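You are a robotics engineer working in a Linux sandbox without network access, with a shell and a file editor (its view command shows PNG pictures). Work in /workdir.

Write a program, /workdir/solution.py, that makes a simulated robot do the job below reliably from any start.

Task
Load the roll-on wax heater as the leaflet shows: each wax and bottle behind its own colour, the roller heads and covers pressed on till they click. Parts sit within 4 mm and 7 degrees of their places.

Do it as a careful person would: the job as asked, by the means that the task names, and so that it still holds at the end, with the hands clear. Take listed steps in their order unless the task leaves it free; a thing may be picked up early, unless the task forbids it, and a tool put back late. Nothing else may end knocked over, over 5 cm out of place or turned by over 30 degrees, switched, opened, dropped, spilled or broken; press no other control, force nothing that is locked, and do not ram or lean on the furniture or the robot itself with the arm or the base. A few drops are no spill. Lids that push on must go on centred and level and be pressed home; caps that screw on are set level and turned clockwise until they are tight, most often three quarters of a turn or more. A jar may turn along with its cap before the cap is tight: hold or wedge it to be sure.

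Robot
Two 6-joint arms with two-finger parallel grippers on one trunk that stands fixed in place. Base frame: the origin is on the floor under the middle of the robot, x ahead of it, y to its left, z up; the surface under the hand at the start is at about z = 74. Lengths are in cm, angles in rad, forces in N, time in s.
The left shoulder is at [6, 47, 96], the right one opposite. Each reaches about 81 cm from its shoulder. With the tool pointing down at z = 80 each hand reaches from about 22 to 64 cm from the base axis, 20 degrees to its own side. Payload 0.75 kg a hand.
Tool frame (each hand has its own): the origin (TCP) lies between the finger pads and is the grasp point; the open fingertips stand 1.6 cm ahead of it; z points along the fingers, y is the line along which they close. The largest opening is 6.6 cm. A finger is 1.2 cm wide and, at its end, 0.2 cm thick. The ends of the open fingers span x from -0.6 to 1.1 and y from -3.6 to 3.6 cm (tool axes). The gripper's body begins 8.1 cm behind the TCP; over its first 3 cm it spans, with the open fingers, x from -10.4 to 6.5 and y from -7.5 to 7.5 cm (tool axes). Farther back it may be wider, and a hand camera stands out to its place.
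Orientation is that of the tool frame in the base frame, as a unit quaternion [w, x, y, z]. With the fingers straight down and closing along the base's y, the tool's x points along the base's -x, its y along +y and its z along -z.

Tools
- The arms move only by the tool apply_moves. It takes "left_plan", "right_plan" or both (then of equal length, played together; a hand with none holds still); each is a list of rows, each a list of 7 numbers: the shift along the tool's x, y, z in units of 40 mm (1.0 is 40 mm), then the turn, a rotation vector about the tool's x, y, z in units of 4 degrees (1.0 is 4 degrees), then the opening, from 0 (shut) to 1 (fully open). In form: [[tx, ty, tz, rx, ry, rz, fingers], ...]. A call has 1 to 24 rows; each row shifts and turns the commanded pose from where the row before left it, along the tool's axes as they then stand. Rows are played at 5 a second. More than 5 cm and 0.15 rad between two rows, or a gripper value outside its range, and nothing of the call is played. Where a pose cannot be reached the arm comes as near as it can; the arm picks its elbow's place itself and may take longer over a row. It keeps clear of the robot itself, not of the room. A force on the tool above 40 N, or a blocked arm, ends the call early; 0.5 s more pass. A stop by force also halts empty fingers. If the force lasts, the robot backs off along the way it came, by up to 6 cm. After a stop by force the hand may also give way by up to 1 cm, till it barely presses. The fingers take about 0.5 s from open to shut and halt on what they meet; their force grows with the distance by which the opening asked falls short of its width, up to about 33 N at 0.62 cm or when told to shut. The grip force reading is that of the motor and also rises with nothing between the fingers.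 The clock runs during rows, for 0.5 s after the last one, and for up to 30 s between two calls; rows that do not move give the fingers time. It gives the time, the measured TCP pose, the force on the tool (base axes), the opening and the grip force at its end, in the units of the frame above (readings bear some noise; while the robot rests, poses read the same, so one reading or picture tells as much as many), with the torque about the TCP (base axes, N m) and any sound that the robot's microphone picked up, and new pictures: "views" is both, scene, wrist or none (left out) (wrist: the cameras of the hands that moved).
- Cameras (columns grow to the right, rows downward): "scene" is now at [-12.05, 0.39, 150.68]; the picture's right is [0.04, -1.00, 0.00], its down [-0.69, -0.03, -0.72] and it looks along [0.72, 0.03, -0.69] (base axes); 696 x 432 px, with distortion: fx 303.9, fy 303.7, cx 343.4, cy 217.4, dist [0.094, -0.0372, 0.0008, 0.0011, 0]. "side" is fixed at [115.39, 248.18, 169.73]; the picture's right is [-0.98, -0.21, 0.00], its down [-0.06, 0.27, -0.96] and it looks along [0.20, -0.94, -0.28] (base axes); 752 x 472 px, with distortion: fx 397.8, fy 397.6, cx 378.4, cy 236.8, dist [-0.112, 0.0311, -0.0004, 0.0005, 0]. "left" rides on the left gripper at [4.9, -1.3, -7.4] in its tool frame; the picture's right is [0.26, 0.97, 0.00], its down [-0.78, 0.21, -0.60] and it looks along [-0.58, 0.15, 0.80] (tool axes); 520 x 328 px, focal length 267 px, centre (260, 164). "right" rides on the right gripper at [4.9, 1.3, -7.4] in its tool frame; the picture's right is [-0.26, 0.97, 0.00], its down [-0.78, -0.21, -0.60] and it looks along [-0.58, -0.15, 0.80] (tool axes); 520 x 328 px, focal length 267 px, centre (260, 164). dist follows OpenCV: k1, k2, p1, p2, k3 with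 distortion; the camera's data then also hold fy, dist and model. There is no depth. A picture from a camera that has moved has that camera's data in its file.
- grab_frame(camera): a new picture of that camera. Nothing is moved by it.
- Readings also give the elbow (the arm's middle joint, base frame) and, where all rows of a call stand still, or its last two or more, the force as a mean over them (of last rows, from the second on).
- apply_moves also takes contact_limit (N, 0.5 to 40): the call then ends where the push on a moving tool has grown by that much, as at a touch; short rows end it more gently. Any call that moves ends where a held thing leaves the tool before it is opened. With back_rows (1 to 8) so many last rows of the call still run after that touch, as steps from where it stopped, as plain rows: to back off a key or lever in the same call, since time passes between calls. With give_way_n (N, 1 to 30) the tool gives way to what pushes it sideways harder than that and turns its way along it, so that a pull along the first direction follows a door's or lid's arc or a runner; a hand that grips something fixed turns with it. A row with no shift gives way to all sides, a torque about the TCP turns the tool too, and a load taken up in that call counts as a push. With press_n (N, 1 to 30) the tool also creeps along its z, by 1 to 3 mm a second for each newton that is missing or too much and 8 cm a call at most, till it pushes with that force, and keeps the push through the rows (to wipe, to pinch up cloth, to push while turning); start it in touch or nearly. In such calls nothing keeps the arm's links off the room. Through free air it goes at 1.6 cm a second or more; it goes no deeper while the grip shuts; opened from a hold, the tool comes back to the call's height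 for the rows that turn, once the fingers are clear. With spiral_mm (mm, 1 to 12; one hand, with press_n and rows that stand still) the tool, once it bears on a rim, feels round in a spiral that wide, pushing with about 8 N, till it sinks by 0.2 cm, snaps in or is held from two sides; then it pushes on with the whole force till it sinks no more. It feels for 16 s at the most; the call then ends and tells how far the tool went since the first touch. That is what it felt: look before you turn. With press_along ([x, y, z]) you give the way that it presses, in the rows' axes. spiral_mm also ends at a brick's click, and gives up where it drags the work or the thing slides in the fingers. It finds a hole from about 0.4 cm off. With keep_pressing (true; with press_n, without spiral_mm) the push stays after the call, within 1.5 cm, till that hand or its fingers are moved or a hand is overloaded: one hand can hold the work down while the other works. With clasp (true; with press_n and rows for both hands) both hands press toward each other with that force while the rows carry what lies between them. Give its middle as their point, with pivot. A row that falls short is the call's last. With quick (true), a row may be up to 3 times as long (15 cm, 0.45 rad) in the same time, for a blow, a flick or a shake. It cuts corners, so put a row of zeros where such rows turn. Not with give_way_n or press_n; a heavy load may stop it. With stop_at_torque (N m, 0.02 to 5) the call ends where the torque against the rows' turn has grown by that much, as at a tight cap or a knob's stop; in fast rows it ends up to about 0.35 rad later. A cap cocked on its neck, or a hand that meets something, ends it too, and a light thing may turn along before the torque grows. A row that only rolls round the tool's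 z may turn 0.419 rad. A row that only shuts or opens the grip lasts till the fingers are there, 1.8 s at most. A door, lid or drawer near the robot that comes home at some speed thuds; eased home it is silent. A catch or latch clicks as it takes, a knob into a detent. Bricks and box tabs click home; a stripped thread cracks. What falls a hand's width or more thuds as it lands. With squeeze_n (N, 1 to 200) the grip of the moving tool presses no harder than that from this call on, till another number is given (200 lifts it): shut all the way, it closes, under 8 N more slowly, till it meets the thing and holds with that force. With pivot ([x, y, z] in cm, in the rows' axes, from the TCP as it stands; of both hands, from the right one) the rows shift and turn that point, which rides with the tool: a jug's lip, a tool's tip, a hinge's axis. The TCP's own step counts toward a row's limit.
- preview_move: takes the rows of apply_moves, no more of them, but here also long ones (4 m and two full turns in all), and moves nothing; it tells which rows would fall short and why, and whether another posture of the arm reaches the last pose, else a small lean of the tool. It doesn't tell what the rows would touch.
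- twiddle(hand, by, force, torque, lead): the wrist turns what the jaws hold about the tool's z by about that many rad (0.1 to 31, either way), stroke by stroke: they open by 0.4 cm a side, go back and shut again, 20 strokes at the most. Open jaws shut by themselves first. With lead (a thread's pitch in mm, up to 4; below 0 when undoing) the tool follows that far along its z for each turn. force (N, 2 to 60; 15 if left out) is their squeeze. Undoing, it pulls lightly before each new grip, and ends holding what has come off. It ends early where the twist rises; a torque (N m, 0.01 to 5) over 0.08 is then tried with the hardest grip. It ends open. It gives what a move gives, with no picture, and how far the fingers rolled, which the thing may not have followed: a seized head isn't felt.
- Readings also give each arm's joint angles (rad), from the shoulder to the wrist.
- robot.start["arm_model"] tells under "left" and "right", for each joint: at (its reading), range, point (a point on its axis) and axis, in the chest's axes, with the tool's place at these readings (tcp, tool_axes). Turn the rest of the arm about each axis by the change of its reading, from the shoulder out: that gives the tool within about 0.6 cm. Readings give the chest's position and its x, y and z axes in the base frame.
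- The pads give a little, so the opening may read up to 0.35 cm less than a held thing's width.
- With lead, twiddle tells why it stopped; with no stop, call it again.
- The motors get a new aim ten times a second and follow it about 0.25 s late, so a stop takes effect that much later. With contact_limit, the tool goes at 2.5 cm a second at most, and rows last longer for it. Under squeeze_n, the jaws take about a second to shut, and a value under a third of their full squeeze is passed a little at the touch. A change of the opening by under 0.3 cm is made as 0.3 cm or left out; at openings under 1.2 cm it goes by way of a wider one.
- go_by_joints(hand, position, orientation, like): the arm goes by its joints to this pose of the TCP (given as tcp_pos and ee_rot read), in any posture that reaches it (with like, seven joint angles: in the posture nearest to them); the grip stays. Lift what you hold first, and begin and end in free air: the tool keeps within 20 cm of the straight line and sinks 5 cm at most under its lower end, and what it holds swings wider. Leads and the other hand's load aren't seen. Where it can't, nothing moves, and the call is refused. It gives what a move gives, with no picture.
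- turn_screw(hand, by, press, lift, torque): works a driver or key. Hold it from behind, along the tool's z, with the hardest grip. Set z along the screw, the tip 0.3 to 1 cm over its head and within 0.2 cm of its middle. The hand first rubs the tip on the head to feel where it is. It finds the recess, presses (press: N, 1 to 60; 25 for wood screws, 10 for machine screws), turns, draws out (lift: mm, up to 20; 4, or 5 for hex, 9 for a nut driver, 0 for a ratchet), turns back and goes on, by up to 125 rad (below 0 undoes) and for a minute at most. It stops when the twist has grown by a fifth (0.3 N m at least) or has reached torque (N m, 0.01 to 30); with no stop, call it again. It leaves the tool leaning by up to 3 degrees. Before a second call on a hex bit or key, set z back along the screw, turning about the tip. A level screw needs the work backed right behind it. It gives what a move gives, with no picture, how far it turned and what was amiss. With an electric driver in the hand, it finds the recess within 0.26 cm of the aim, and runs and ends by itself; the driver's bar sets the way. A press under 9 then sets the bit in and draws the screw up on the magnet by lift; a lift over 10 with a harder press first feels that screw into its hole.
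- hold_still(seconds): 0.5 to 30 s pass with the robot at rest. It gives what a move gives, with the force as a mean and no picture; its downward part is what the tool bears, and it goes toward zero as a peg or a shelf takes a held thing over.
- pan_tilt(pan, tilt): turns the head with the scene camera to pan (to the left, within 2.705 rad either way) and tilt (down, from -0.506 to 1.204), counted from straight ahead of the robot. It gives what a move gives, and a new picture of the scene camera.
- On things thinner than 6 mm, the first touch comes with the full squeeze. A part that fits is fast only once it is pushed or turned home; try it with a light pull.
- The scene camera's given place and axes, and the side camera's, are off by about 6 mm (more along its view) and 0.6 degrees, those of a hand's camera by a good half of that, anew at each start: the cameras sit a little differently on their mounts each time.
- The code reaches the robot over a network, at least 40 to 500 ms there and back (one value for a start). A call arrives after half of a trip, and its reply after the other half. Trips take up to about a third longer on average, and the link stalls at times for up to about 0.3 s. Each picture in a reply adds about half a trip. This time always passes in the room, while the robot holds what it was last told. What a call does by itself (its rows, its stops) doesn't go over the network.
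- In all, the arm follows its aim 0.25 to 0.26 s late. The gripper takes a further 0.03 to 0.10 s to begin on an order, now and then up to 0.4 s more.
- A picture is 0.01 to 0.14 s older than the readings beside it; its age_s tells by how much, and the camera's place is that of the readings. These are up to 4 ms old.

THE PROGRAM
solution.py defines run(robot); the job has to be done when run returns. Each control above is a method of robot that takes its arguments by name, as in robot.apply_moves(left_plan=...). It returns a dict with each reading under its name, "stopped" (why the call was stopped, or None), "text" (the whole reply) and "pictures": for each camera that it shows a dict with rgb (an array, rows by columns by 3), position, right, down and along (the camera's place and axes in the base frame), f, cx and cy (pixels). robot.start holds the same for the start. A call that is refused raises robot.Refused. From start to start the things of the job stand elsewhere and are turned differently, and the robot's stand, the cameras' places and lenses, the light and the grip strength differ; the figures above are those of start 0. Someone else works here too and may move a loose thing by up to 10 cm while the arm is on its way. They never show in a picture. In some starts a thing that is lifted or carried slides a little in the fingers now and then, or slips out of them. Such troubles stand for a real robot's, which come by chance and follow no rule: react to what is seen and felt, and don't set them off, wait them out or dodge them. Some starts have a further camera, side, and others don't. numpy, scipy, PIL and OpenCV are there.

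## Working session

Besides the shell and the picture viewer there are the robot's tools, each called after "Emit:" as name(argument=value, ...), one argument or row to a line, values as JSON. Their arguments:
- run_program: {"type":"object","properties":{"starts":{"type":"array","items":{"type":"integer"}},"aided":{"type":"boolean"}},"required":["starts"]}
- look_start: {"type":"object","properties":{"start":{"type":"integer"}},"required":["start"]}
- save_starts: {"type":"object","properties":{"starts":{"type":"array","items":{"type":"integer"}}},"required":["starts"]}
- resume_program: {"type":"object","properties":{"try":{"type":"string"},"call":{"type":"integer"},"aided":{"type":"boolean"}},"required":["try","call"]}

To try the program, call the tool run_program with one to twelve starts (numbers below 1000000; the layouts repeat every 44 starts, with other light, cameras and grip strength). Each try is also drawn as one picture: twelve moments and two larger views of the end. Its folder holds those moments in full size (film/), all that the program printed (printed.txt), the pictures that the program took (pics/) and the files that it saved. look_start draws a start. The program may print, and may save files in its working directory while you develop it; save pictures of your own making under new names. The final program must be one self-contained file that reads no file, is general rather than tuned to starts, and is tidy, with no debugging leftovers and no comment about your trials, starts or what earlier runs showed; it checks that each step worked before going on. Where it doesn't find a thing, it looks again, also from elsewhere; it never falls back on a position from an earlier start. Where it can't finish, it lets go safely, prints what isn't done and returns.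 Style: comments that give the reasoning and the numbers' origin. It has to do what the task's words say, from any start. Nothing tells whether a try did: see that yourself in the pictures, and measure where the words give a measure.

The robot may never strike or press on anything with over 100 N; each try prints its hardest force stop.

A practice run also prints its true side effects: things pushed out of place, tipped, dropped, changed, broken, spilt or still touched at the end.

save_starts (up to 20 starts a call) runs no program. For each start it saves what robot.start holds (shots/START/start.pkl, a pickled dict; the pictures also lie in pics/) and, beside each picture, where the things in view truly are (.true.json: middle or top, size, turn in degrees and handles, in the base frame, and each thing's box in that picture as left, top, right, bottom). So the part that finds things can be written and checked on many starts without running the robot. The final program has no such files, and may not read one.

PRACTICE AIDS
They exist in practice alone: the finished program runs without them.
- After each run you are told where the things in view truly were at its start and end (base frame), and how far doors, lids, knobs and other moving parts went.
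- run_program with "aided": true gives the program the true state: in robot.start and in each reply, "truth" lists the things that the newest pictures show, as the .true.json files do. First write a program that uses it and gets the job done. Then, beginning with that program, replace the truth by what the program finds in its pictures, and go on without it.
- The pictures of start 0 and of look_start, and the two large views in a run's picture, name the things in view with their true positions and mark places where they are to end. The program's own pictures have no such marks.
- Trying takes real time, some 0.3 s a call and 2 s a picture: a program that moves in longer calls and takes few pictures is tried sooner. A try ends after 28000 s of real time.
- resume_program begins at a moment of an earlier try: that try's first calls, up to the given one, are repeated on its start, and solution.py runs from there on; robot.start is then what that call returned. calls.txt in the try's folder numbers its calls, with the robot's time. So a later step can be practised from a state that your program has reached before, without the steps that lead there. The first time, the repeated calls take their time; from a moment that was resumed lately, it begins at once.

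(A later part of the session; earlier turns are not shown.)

View /workdir/tmp/a.png

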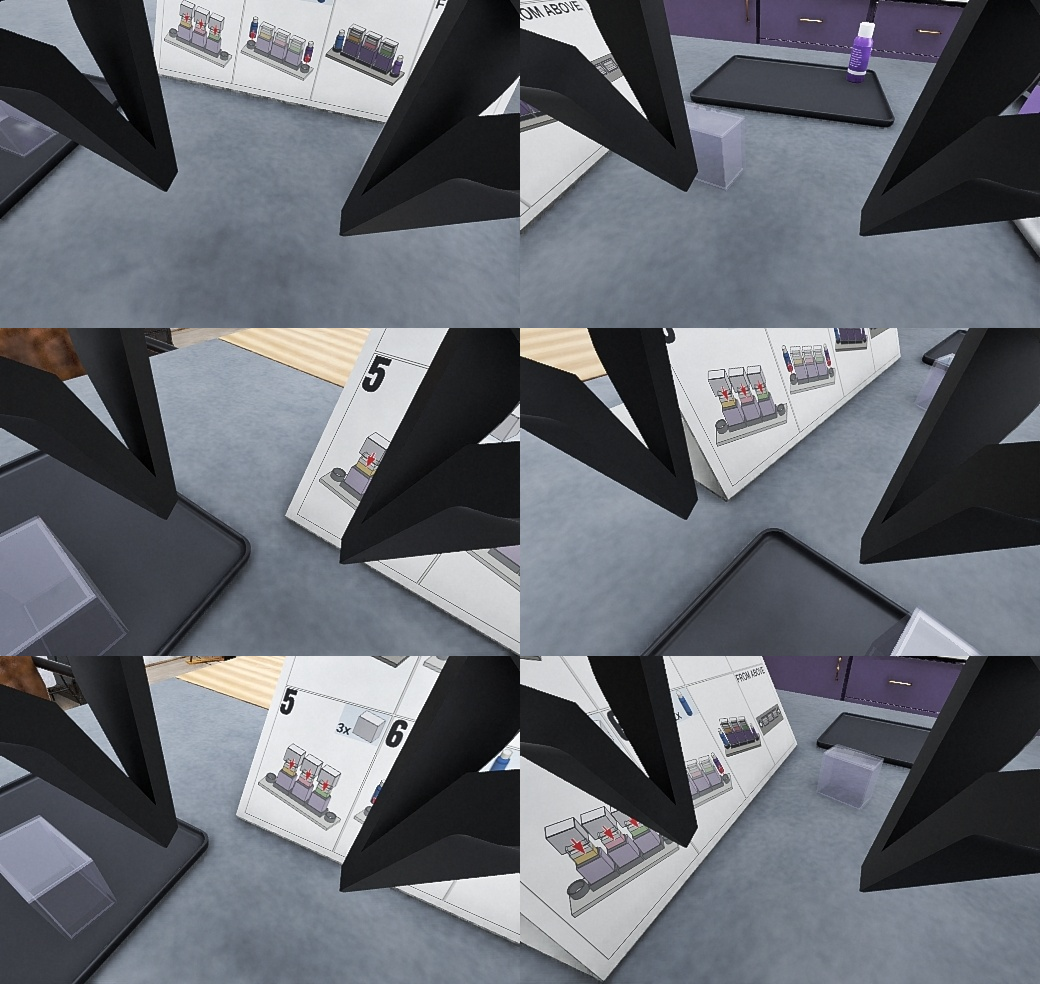

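```bash
cd /workdir; wc -l src/*.py; cat src/c_seek.py; cat src/g_survey.py
```

```text
    74 src/a_geom.py
   167 src/b_parts.py
   146 src/b_shapes.py
   152 src/c_seek.py
   348 src/c_view.py
   231 src/d_arm.py
    64 src/e_eye.py
   159 src/f_table.py
   208 src/g_survey.py
   111 src/h_dock.py
   284 src/h_take.py
   278 src/i_load.py
    87 src/j_job.py
  2309 total


def attitudes(shape, step, fallen):
    """The ways that a shape can stand, or also lie, at yaws `step` degrees apart."""
    upright = [turn(EZ, yaw) for yaw in range(0, 1 if shape.round else 180, step)]
    return upright + [turn(EZ, yaw) @ R for R in shape.rests[1:] for yaw in range(0, 360, step) if fallen]


def seeds(view, shape, centre, reach, fallen):
    """Places on the table that cover all where the picture has the shape's colours."""
    shifts = grid(EX, EY, reach, 0.7)
    # Beyond the work area lie the leaflet and the floor, whose colours are those of the parts.
    shifts = shifts[np.all((centre + shifts >= AREA[0]) & (centre + shifts <= AREA[1]), axis=1)]
    scores = np.zeros(len(shifts))
    for R in attitudes(shape, 45, fallen) if len(shifts) else ():
        rows = np.c_[shape.resting(R, centre).carry(shape.spots[:, :3]), shape.spots[:, 3], np.ones(len(shape.spots))]
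        scores = np.maximum(scores, look_up(view, view.colour_maps, rows, shifts))
    places = []
    while len(places) < 20 and scores.max(initial=0) > 0.35:
        best = shifts[np.argmax(scores)]
        places.append(centre + best)
        scores[np.linalg.norm(shifts - best, axis=1) < 3] = 0
    return places


def seek(view, shape, poses, reach, screens=(), spread=sigmas(0.7, 8, 1.0, 0.1), tries=1):
    """The best of these poses of a shape, shifted level by up to `reach`: a fitted, rated body."""
    guesses = [Body(shape, pose, spread) for pose in poses]
    distance = np.linalg.norm(guesses[0].middle - view.camera.p)
    small = view.reduced(distance)
    shifts = grid(EX, EY, reach, 1.5 * distance / small.focal[0])
    for body in guesses:
        edges, colours = scan(small, [body], [body, *screens], shifts, least=0.4)
        best = np.argmax(edges + 0.6 * colours)
        body.pose = body.prior = body.pose.shifted(shifts[best])
        body.score = edges[best] + 0.6 * colours[best]
    guesses = sorted(guesses, key=lambda b: -b.score)[:tries]
    for body in guesses:
        still = copy.copy(view)
        still.prior, still.spread = view.frame, sigmas(0.01, 0.01, 0.01, 0.01)
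        fit([still], [body], screens, (2.5, 1.6, 1.0) if small.width == view.width else (4, 2.5, 1.6, 1.0))
        rate(view, body, screens)
    return max(guesses, key=lambda b: b.score)


def examine(views, shape, place, screens):
    """The best pose near a place for a part that may have fallen over; `real` if it is there.

    Where no attitude of rest fits, it may be propped on something: the best is then jostled."""
    loose, chance = sigmas(5, 8, 1.0, 0.5), np.random.default_rng(0)

    def judged(pose):
        body, trials = Body(shape, pose, loose), [copy.copy(view) for view in views]
        for trial in trials:
            lock(trial, [body], screens, reach=1.5, rolls=[0], tries=1)
        fit(trials, [body], screens, (3, 2, 1.3, 1))
        ratings = []
        for trial in trials:
            rate(trial, body, screens)
            ratings.append((body.edges, body.colours))
        body.edges, body.colours = np.mean(ratings, 0)
        # The rim of a tray or the leaflet's print can bring these two shares up to 1.0 together.
        body.real = body.support + body.edges > 1.04 and body.shown > 50 and body.colours > 0.3
        return body

    best = max((judged(seek(view, shape, [shape.resting(turn(EZ, yaw) @ R, place) for yaw in range(0, 360, 15)],
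                            3.5, screens, loose, 3).pose) for view in views for R in shape.rests), key=merit)
    for _ in range(12):
        if best.real or best.colours < 0.5:
            break
        poses = [shape.resting(turn(chance.normal(size=3), chance.uniform(0, 50)) @ best.pose.R,
                               np.r_[best.middle[:2], place[2] + chance.uniform(0, 0.8)]) for _ in range(30)]
        best = max([best] + [judged(seek(view, shape, poses, 2.5, screens, loose, 3).pose) for view in views], key=merit)
    return best


def refind(view, bodies, screens, spread, reach=2.5, tries=6):
    """Fits standing bodies, whose places are some cm off together, and a view that leans by degrees.

    From above, a part is a nest of like rectangles that a fit easily mistakes for each other. So
    it starts from several guesses, and that one wins whose edges are there most and missed least."""
    start, guesses = view.frame, []
    distance = min(np.linalg.norm(b.middle - view.camera.p) for b in bodies)
    shifts = grid(EX, EY, reach, 1.5 * distance / view.reduced(distance).focal[0])
    for lean, yaw in itertools.product(((0, 0), (3, 0), (-3, 0), (0, 3), (0, -3)), (0, 3.5, -3.5)):
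        view.frame = start.moved(np.r_[np.radians([*lean, yaw]), 0, 0, 0])
        edges, colours = scan(view.reduced(distance), bodies, [*bodies, *screens], shifts, least=0.4)
        best = np.argmax(edges + 0.3 * colours)
        guesses.append((edges[best] + 0.3 * colours[best], view.frame, shifts[best]))
    results = []
    for _, view.frame, shift in sorted(guesses, key=lambda g: -g[0])[:tries]:
        seen = [Body(b.shape, b.pose.shifted(shift), spread) for b in bodies]
        fit([view], seen, screens, (5, 3.5, 2.3, 1.5, 1))
        results.append((sum(map(merit, seen)), view.frame, seen))
    _, view.frame, seen = max(results, key=lambda r: r[0])
    for _ in range(2):
        for k, body in enumerate(seen):
            if body.support < 0.75:
                poses = [Pose(body.pose.p, turn(EZ, yaw) @ body.pose.R) for yaw in (0, -5, 5)]
                again = seek(view, body.shape, poses, 1.5, [*seen[:k], *seen[k + 1:], *screens])
                again.spread = spread
                seen[k] = max(body, again, key=merit)
        fit([view], seen, screens, (2.3, 1.5, 1, 0.8))
    for k, body in enumerate(seen):
        rate(view, body, [*seen[:k], *seen[k + 1:], *screens])
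        # From straight above little of a part's colour shows; where it is expected, its edges will do.
        body.real |= body.support > 0.68 and body.edges > 0.38 and body.shown > 30
    return seen


def rate(view, body, screens):
    """Leaves on a fitted body a score, and `real`: whether both its edges and colours are there."""
    small = view.reduced(np.linalg.norm(body.middle - view.camera.p))
    body.edges, body.colours = (s[0] for s in scan(small, [body], [body, *screens], np.zeros((1, 3))))
    # A corner of a thing matches by chance more easily than the whole of it.
    body.score = (body.edges + 0.5 * body.colours) * body.shown / (body.shown + 12)
    body.real = body.score > 0.45 and body.edges > 0.25 and body.colours > 0.3
    return body.real


def detect(view, shapes, centre, reach, known=(), fallen=False):
    """All things of these shapes that stand, or also lie, within reach of a place; best first.

    What mostly shares its pixels, or its ground, with a better or known thing is a part of that."""
    kept, taken = [], np.zeros_like(view.free, np.uint8)
    for body in known:
        taken |= view.patch(body.corners)

    def best_at(shape, place):
        poses = [shape.resting(R, np.r_[place[:2], centre[2]]) for R in attitudes(shape, 15, fallen)]
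        return seek(view, shape, poses, 2.8, [*known, *kept], tries=3 if fallen else 1)

    found = [best_at(shape, place) for shape in shapes for place in seeds(view, shape, centre, reach, fallen)]
    for body in sorted(found, key=lambda b: -b.score):
        if body.score < 0.35 or any(clash(body, other) for other in [*kept, *known]):
            continue
        if (view.patch(body.corners) & taken).any():
            # The things found since may hide a part of this one.
            body = best_at(body.shape, body.middle)
        own = view.patch(body.corners) * view.free
        if body.real and (own & taken).sum() < 0.7 * own.sum() \
                and not any(clash(body, other) for other in [*kept, *known]):
            kept.append(body)
            taken |= own
    return kept


def clash(a, b):
    """Whether two resting bodies are nearer than real things can be, give or take a centimetre."""
    outlines = [cv2.convexHull(np.float32(x.corners[:, :2])) for x in (a, b)]
    return cv2.intersectConvexConvex(*outlines)[0] > min(map(cv2.contourArea, outlines)) / 4 \
        or np.linalg.norm((a.middle - b.middle)[:2]) < (a.shape.size[1] + b.shape.size[1]) / 2 + 0.6


class Surveyor(Table):
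    """Finds the dock and the loose parts."""
    STANDING = sigmas(0.2, 10, 2, 0.1)

    def find_dock(self):
        """Finds the dock to a centimetre, wherever it stands between the trays or before them."""
        for hand in self.hands:
            self.park(hand)
        shape = dock_shape([(seat.kind.shape, seat.foot) for seat in self.seats if seat.part])
        dock = self.dock_from_head(shape) or self.dock_from_hands(shape)
        if dock is None:
            raise Trouble("the dock is not to be seen")
        self.move_load(standing(*dock.pose.p[:2], TABLE, dock.pose.yaw))

    @staticmethod
    def spot(view, shape, places):
        """The likeliest pose of the dock, at any yaw, within 15 cm of one of these places."""
        tries = [seek(view, shape, [standing(x, y, TABLE, yaw) for yaw in range(0, 360, 6)], 15) for x, y in places]
        return max(tries, key=lambda body: body.edges + 0.3 * body.colours)

    def dock_from_head(self, shape):
        """The head camera shows the whole table at once. A stand without a head refuses to turn it."""
        with suppress(self.robot.Refused):
            for pan, tilt in ((0, 0.9), (0.2, 1.05), (-0.2, 0.75)):
                picture = self.robot.pan_tilt(pan=pan, tilt=tilt)["pictures"]["scene"]
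                view = View(picture, Pose(picture["position"]), sigmas(0.6, 0.6, 0.6, 0.6))
                dock = self.spot(view, shape, itertools.product((32, 52), (-8, 12)))
                if dock.support > 0.5 and dock.edges > 0.2:
                    return dock
        return None

    def dock_from_hands(self, shape):
        """From 44 cm a hand's camera shows most of the dock past the fingers.

        Its turn is known only to some degrees, but its place to millimetres: so the pictures of
        both hands are fitted together."""
        last = [self.dock.pose.p[:2]] if self.dock else []
        for place in [*last, (52, 4), (32, 0), (48, 17), (48, -12)]:
            sightings = []
            for hand in (hand for hand in self.hands if not hand.held):
                target, hand.fingers = np.r_[place, TABLE], 1
                pose = hand.aimed(target, hand.facing(target), 60, 44, 15)
                view = hand.view(self.travel(hand, self.raised(hand, pose, 3), views="wrist"))
                self.park(hand)
                dock = self.spot(view, shape, [place])
                dock.spread = sigmas(0.05, 10, 5, 0.03)
                fit([view], [dock], blurs=(5, 3.5, 2.3, 1.5, 1))
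                if rate(view, dock, ()):
                    sightings.append((view, dock))
            if sightings:
                best = max((dock for _, dock in sightings), key=merit)
                views = []
                for view, dock in sightings:
                    if np.linalg.norm(dock.corners - best.corners, axis=1).max() < 9:
                        view.frame = best.pose * dock.pose.inverse() * view.frame
                        views.append(view)
                fit(views, [best])
                return best
        return None

    def move_load(self, pose):
        """Takes note that the dock, with all that is on it, now stands at this pose."""
        self.dock = self.dock or Body(dock_shape(), pose)
        change = pose * self.dock.pose.inverse()
        for body in self.loaded:
            body.pose = body.prior = pose if body is self.dock else change * body.pose

    def missing(self):
        """For each shape, how many loose parts the open seats still ask for."""
        wanted = Counter(seat.kind.shape for seat in self.seats if not seat.part)
        return wanted - Counter(body.shape for body in self.loose)

    def survey(self):
        """Finds the loose parts.

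        From the head, parts in a row hide each other, so the hands look down on them: at places
        13 cm apart, which is the width of the view between the fingers. If that leaves parts
        missing or faint, they look again from between these places, and at the table's near half."""
        found = []
        for x, first, azimuth in ((55, 5, 0), (58, 11, 12), (40, 2, -12), (30, 22, 0)):
            for hand in self.hands:
                for y in range(first, 56, 13):
                    target = np.array([x, y * hand.side + 2, TRAY + 4])
                    pose = hand.pulled_in(hand.aimed(target, azimuth * hand.side, 66, 32))
                    found += self.look_down(hand, self.raised(hand, pose, 3))
                self.park(hand)
            # What only looks like a part, such as a lamp mirrored in a cover, seldom does so twice.
            trust = {body: body.score + 0.08 * any(
                other is not body and other.shape is body.shape and clash(body, other) for other in found) for body in found}
            self.loose = []
            for body in sorted(found, key=trust.get, reverse=True):
                if self.missing()[body.shape] and not any(clash(body, other) for other in self.things()):
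                    self.loose.append(body)
            if not self.missing() and min(map(trust.get, self.loose)) > 0.65:
                break
        # The dock stands in an aisle between the two trays.
        ys = np.array([body.pose.p[1] for body in self.loose]) - self.dock.pose.p[1]
        self.aisle = self.dock.pose.p[1] + (ys[ys > 0].min(initial=32) + ys[ys < 0].max(initial=-32)) / 2

    def look_down(self, hand, pose):
        """The loose parts in a picture from this pose, placed by what it shows of the hand's errors."""
        view = hand.view(self.travel(hand, pose, views="wrist"))
        anchors = []
        if Trace(view, self.dock, self.loaded).weight.sum() > 100:
            if lock(view, self.loaded, reach=4) > 0.55:
                anchors = [Body(self.dock.shape, self.dock.pose, sigmas(0.1, 0.7, 0.8, 0.05))]
            else:
                view.frame = view.prior
        shapes = {seat.kind.shape: None for seat in self.seats if not seat.part}
        middle = view.ground(view.centre, TRAY)[0]
        for _ in range(2):
            before = view.frame
            found = detect(view, shapes, middle, 30, self.loaded)
            for body in found:
                body.spread = self.STANDING
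            # That the parts stand upright on one level shows how the hand truly leans.
            fit([view], found + anchors, blurs=(3, 2, 1.3, 1))
            if np.linalg.norm(view.frame.twist_from(before)[:3]) < np.radians(1.5):
                break
        if anchors or len(found) >= 3:
            hand.learn(view)
        return found

    def confirm(self, hand, reply, part):
        """Brings a loose part and its neighbours up to date, or marks those astray that have gone."""
        view = hand.view(reply)
        group = [body for body in self.loose if body is part or np.linalg.norm(body.pose.p - part.pose.p) < 16
                 and Trace(view, body, self.things()).weight.sum() > 12]
        seen = refind(view, group, self.things(*group), self.STANDING)
        found = seen[group.index(part)].real
        for old, new in zip(group, seen):
            # A neighbour may be half hidden, so it takes more to call it gone.
            old.astray = not new.real and (old is part or new.shown > 30 and new.score < 0.3)
            if found and new.real:
                old.pose = old.prior = new.pose
        if any(body.astray for body in group):
            raise Trouble("a part is no longer where it was")
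        hand.learn(view)

    def find_strays(self, wanted):
        """Looks for each part that has gone astray, and for one of the wanted shape if none is known."""
        for stray in [body for body in self.loose if body.astray]:
            self.search(stray)
        if not any(body.shape is wanted for body in self.loose):
            self.search(Body(wanted, Pose((45, self.aisle, TABLE))))

    def search(self, stray):
        """Looks over the table for a part in any attitude, beginning where it was last.

        A second sweep looks between the places of the first, and from the side."""
        if stray in self.loose:
            self.loose.remove(stray)
        last, looks, tried = stray.middle[:2], [], []
        for xs, first, azimuth in (((25, 40, 55, 66), -52, 0), ((32, 47, 60), -45, 25)):
            places = sorted(itertools.product(xs, range(first, 53, 13)), key=lambda p: np.linalg.norm(p - last))
            looks += [(x, y, azimuth) for x, y in [last, *places]]
        for x, y, azimuth in looks:
            hand = self.hands[int(y < 0)]
            self.park(self.other(hand))
            hand.fingers = 1
            pose = hand.aimed(np.array([x, y, TRAY + 2]), -azimuth * hand.side, 70, 31, 5)
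            pose = self.raised(hand, hand.pulled_in(pose), 3)
            if not hand.reaches(pose):
                continue
            with self.reported("looking for a part"):
                view = self.righted(hand, self.travel(hand, pose, views="wrist"))
                middle = view.ground(view.centre, TABLE + 0.2)[0]
                for guess in detect(view, [stray.shape], middle, 26, self.things(), fallen=True):
                    if all(np.linalg.norm((*guess.middle, azimuth) - place) > 2.5 for place in tried):
                        tried.append(np.r_[guess.middle, azimuth])
                        if part := self.inspect(hand, guess, stray):
                            return self.loose.append(part)

    def righted(self, hand, reply):
        """A picture of this hand, set right by the known things if it shows enough of them."""
        view = hand.view(reply)
        known = [body for body in self.things() if not body.astray and Trace(view, body, self.things()).weight.sum() > 15]
        if len(known) > 1 or self.dock in known:
            if lock(view, known, self.things(*known), reach=3.5) > 0.55:
                hand.learn(view)
                view.prior, view.spread = view.frame, sigmas(1, 1, 0.25, 0.25)
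            else:
                view.frame = view.prior
        return view

    def inspect(self, hand, guess, stray):
        """The part that two close pictures from different sides show at this guess, or None."""
        views, target, guess.astray = [], guess.middle, True
        self.loose.append(guess)
        try:
            for side in (1, -1):
                for off, elevation in itertools.product((45, 30, 15, 0), (55, 45, 35)):
                    pose = hand.aimed(target, hand.facing(target) + side * off, elevation, 17 + guess.shape.size[2] / 2, 8)
                    pose = self.raised(hand, pose, 2.5, unit(pose.carry(hand.mount.p) - target))
                    if hand.reaches(pose, 2) and np.linalg.norm(pose.carry(hand.mount.p) - target) < 27:
                        views.append(self.righted(hand, self.travel(hand, pose, views="wrist")))
                        break
        finally:
            self.loose.remove(guess)
        part = views and examine(views, guess.shape, np.r_[target[:2], TABLE + 0.2], self.things())
        if not part or not part.real or any(clash(part, other) for other in self.things()):
            return None
        if part.shape.clear and part.pose.R[:, 2] @ stray.pose.R[:, 2] < 0:
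            # A cover looks the same from both ends, so what was last known of it decides.
            part.pose = part.pose * Pose(part.shape.size[2] * EZ, turn(EX, 180))
        return part
```

```bash
cd /workdir; cat src/j_job.py; cat src/f_table.py
```

```text
class Job(Loader):
    """Works through the leaflet, and begins a step afresh when it goes wrong."""

    def withdraw(self, hand, seat):
        """Gets a hand clear, straight up, and takes note if it has lost its part."""
        part = hand.held
        if part and not hand.grips and hand.fingers == 0:
            hand.grip(0)
            if 1 < hand.width < hand.across:
                # It has slid down in the fingers, which now have it by its narrower top end.
                tips = hand.hold.inverse().carry((0.35, 0, 1.7))[2]
                hand.across, hand.hold = hand.width, hand.hold * Pose((tips - part.shape.blocks[0, 5]) * EZ)
        if part and not hand.grips:
            hand.held, part.pose = None, hand.pose * hand.hold
            if seat and np.linalg.norm((part.pose.p - self.place_of(seat).p)[:2]) < 1 and seat.hand is hand:
                seat.part, part.pose = part, Pose(self.place_of(seat).p, part.pose.R)
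            else:
                part.pose, part.astray = standing(*part.pose.p[:2], TABLE, part.pose.yaw), True
                self.loose.append(part)
        if not hand.held and hand.fingers < 1:
            hand.grip(min(hand.width + 1.8, WIDEST))
        if self.room(hand, hand.pose, ()) < 2.5:
            hand.go(self.raised(hand, hand.pose, 3), stride=1.5)

    def regroup(self, seat, attempt):
        """Clears the hands. Where trouble lasts, finds the dock anew and gives up the present grip."""
        for hand in self.hands:
            self.withdraw(hand, seat)
        if attempt > 1:
            self.find_dock()
            if any(seat.part for seat in self.seats) or any(hand.held for hand in self.hands):
                self.locate_dock()
            else:
                self.slide_dock()
        for hand in self.hands:
            if hand.held and (attempt % 2 or hand.held.shape is not seat.kind.shape or (hand.pose * hand.hold).lean > 45):
                self.set_down(hand)

    def fill(self, seat):
        """Gets a seat filled in seven tries at the most, and leaves both hands empty."""
        for attempt in range(7):
            with self.reported(seat.name):
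                if attempt or any(hand.held for hand in self.hands):
                    self.regroup(seat, attempt)
                if not seat.part:
                    hand = next((hand for hand in self.hands if hand.held), None) or self.take(seat)
                    if hand is None:
                        return print(f"{seat.name}: no such part is in sight and within reach")
                    self.put(hand, seat)
                return self.secure(seat)
        self.let_go(seat)

    def let_go(self, seat=None):
        for hand in self.hands:
            with self.reported(f"letting go with the {hand.name} hand"):
                self.withdraw(hand, seat)
                if hand.held:
                    self.set_down(hand)

    def prepare(self):
        """Finds everything, and brings the dock within reach. Gives whether that worked."""
        for _ in range(3):
            with self.reported("dock"):
                self.let_go()
                self.find_dock()
                if not self.loose:
                    self.survey()
                self.slide_dock()
                return True
        return False


def run(robot):
    job = Job(robot)
    if job.prepare():
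        # A part that was hemmed in may be free once the others are gone, hence a second round.
        for seat in 2 * job.seats:
            if not seat.done and (seat.after is None or seat.after.done):
                job.fill(seat)
    job.let_go()
    for hand in job.hands:
        with job.reported(f"clearing the {hand.name} hand"):
            job.park(hand)
    left = [seat.name for seat in job.seats if not seat.done]
    print("Not done: " + ", ".join(left) + "." if left else "The wax heater is loaded.")


# ------------------------------------------------------------------ the table
class Kind:
    """A kind of part. Heights count from its foot.

    tips: how far down the fingertips come. They take it across its thickness, and stay above
    what receives it.
    rest: how high it sits on what receives it. entry: how far above that it first meets it.
    over: how far above that it is clear of all that it has to pass on the way."""

    def __init__(self, name, shape, tips, rest, entry, over=0, clicks=False):
        self.name, self.shape, self.tips, self.rest = name, shape, tips, rest
        self.entry, self.over, self.clicks, self.thickness = entry, max(over, entry), clicks, shape.size[1]
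        # The fingers thicken outward, so among neighbours they open by no more than 9 mm a side.
        self.opening = self.thickness + 1.8
        self.yaws = range(0, 360, 30 if shape.round else 180)

    @lru_cache(maxsize=None)
    def grip(self, yaw, tilt, tip=0):
        """The tool in the part's frame: tilted about the line of closing, tipped across it."""
        R = turn(EZ, yaw) @ turn(EX, tip) @ turn(EY, tilt) @ DOWN
        return Pose((0, 0, self.tips - fingertip(turn(EY, tilt) @ DOWN)[2]), R)


class Seat:
    """A place in or on a receiver: the dock, or the part in the seat `below`.

    It is filled only once that seat is, and the one that it shuts in (`after`)."""

    def __init__(self, name, kind, below=None, at=(0, 0), after=None):
        self.name, self.kind, self.below, self.after = name, kind, below, after or below
        self.offset, self.part, self.done = Pose((*at, kind.rest)), None, False
        self.foot = self.offset.p + (below.foot if below else 0)
        # Of the work on it: the hand, its reading at the seat, and the other hand's poses for watching.
        self.hand = self.reading = self.posts = None


def leaflet():
    """All seats in the leaflet's order. Within a step, the parts nearer in their tray come first."""
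    piece = Kind("hand piece", piece_shape(), 5.0, PLATE, RIM - PLATE)
    head = Kind("roller head", head_shape(), 0.3, 9.8, 1.0, clicks=True)
    cover = Kind("cover", cover_shape(), 3.0, 7.8, 0.7, over=5.4, clicks=True)
    pieces = {wax: Seat(f"{wax} hand piece", piece, at=SOCKETS[wax]) for wax in WAXES}
    cartridges = {wax: Seat(f"{wax} cartridge", Kind("cartridge", cartridge_shape(wax), 8.4, FLOOR, 8.5 - FLOOR),
                            pieces[wax]) for wax in ("aloe", "honey", "rose")}
    heads = {wax: Seat(f"{wax} roller head", head, cartridges[wax]) for wax in WAXES[::-1]}
    covers = [Seat(f"{wax} cover", cover, pieces[wax], after=heads[wax]) for wax in WAXES[::-1]]
    bottles = [Seat(f"{colour} bottle", Kind("bottle", bottle_shape(colour), 4.2, PLATE, RIM - PLATE), at=at)
               for colour, at in RINGS.items()]
    return [*pieces.values(), *cartridges.values(), *heads.values(), *covers, *bottles]


class Table:
    """What stands where, and the ways of the hands through it."""
    PLINTH = Body(plinth_shape(), Pose((6, 0, TABLE)))
    # The trays themselves are not modelled: a hand in free air stays above their rims.
    RIMS = TABLE + 1.2

    def __init__(self, robot):
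        self.robot = robot
        self.hands = [Hand(robot, name) for name in ("left", "right")]
        for hand in self.hands:
            hand.calibrate(robot.start["pictures"][hand.name])
        self.seats, self.loose, self.dock, self.aisle = leaflet(), [], None, 0
        self.failures = []

    @contextmanager
    def reported(self, step):
        """Ends a step that goes wrong, and says why."""
        try:
            yield
        except (Trouble, self.robot.Refused) as trouble:
            print(f"{step}: {trouble}")

    def other(self, hand):
        return self.hands[hand is self.hands[0]]

    @property
    def loaded(self):
        """The dock and the parts on it."""
        return ([self.dock] if self.dock else []) + [seat.part for seat in self.seats if seat.part]

    def things(self, *without):
        return [body for body in self.loaded + self.loose if body not in without]

    def place_of(self, seat):
        return (seat.below.part if seat.below else self.dock).pose * seat.offset

    def room(self, hand, pose, others=None):
        """How far a hand at this pose is from all things and from the other hand, or from `others`."""
        own = hand.bodies(pose)
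        others = self.other(hand).bodies() if others is None else others
        lowest = min(body.pose.carry(body.shape.hull)[:, 2].min() for body in own)
        return gap(own, [*self.things(), self.PLINTH, *others], min(lowest - self.RIMS, 5))

    def raised(self, hand, pose, room, way=EZ, others=()):
        """The pose, moved along `way` till the hand has this much room."""
        for height in np.arange(0, 22, 0.5):
            higher = hand.pulled_in(pose.shifted(height * way))
            if self.room(hand, higher, others) >= room:
                break
        return higher

    def travel(self, hand, goal, **options):
        """Brings a hand to a pose in free air, by the least detour that keeps 2.5 cm from everything.

        A detour goes up, or to the hand's own side, which is away from the other hand."""
        hand.catch_up()
        hand.error = hand.recalled(goal)
        start, goal = hand.as_true(hand.aim), hand.pulled_in(goal)
        # The goal was chosen before this error was known, which can shift a joint by 10 degrees.
        if -12 < hand.leeway(goal) < 0 and self.room(hand, hand.nearest(goal)) > 2:
            goal = hand.nearest(goal)
        least = min(2.5, self.room(hand, start) - 0.2, self.room(hand, goal) - 0.2)
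        routes = []
        for rise, aside in [(None, 0), *sorted(itertools.product((0, 3, 6, 10, 15), (0, 4, 9)), key=sum)]:
            route = [goal]
            if rise is not None:
                top = max(start.p[2], goal.p[2]) + rise
                route[:0] = [hand.pulled_in(pose.shifted((0, aside * hand.side, top - pose.p[2]))) for pose in (start, goal)]
            if not all(hand.reaches(pose, -3) for pose in route):
                continue
            spare = 0
            for pose in (pose for a, b in zip([start] + route, route) for pose in hand.between(a, b, 2.5)):
                # Only the first and last 4 cm may be as tight as the ends are.
                at_end = min(np.linalg.norm(pose.p - end.p) for end in (start, goal)) < 4
                spare = min(spare, self.room(hand, pose) - (least if at_end else 2.5))
                if spare < -1.2:
                    break
            routes.append((spare, route))
            if spare == 0:
                break
        spare, route = max(routes, key=lambda r: r[0], default=(-np.inf, None))
        if spare < -1.2:
            raise Trouble(f"the {hand.name} hand has no free way")
        return hand.go(*route, **options)

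    def carry(self, hand, goal):
        """Travels with a part, which is kept low till 14 cm from the goal so that it cannot fall far.

        The way has a centimetre more of room than others, for the arm's sag under the load."""
        hand.catch_up()
        steps = [hand.as_true(hand.aim)]
        for pose in hand.between(steps[0], goal, 2.5):
            pose = self.raised(hand, pose.shifted((steps[-1].p[2] - pose.p[2]) * EZ), 3.5)
            if np.linalg.norm((pose.p - goal.p)[:2]) < 14 or not hand.reaches(pose) or self.room(hand, pose) < 3.5:
                break
            rise = pose.p[2] - steps[-1].p[2]
            steps += [steps[-1].shifted(rise * EZ), pose] if rise > 0.7 else [pose]
        if steps[1:]:
            hand.go(*steps[1:])
        self.travel(hand, goal)

    def park(self, hand):
        """Beside its own shoulder a hand is out of the other's way and of the head camera's view."""
        place = Pose((24, 52 * hand.side, 100), DOWN)
        if np.linalg.norm(hand.pose.p - place.p) > 3:
            self.travel(hand, place)
```

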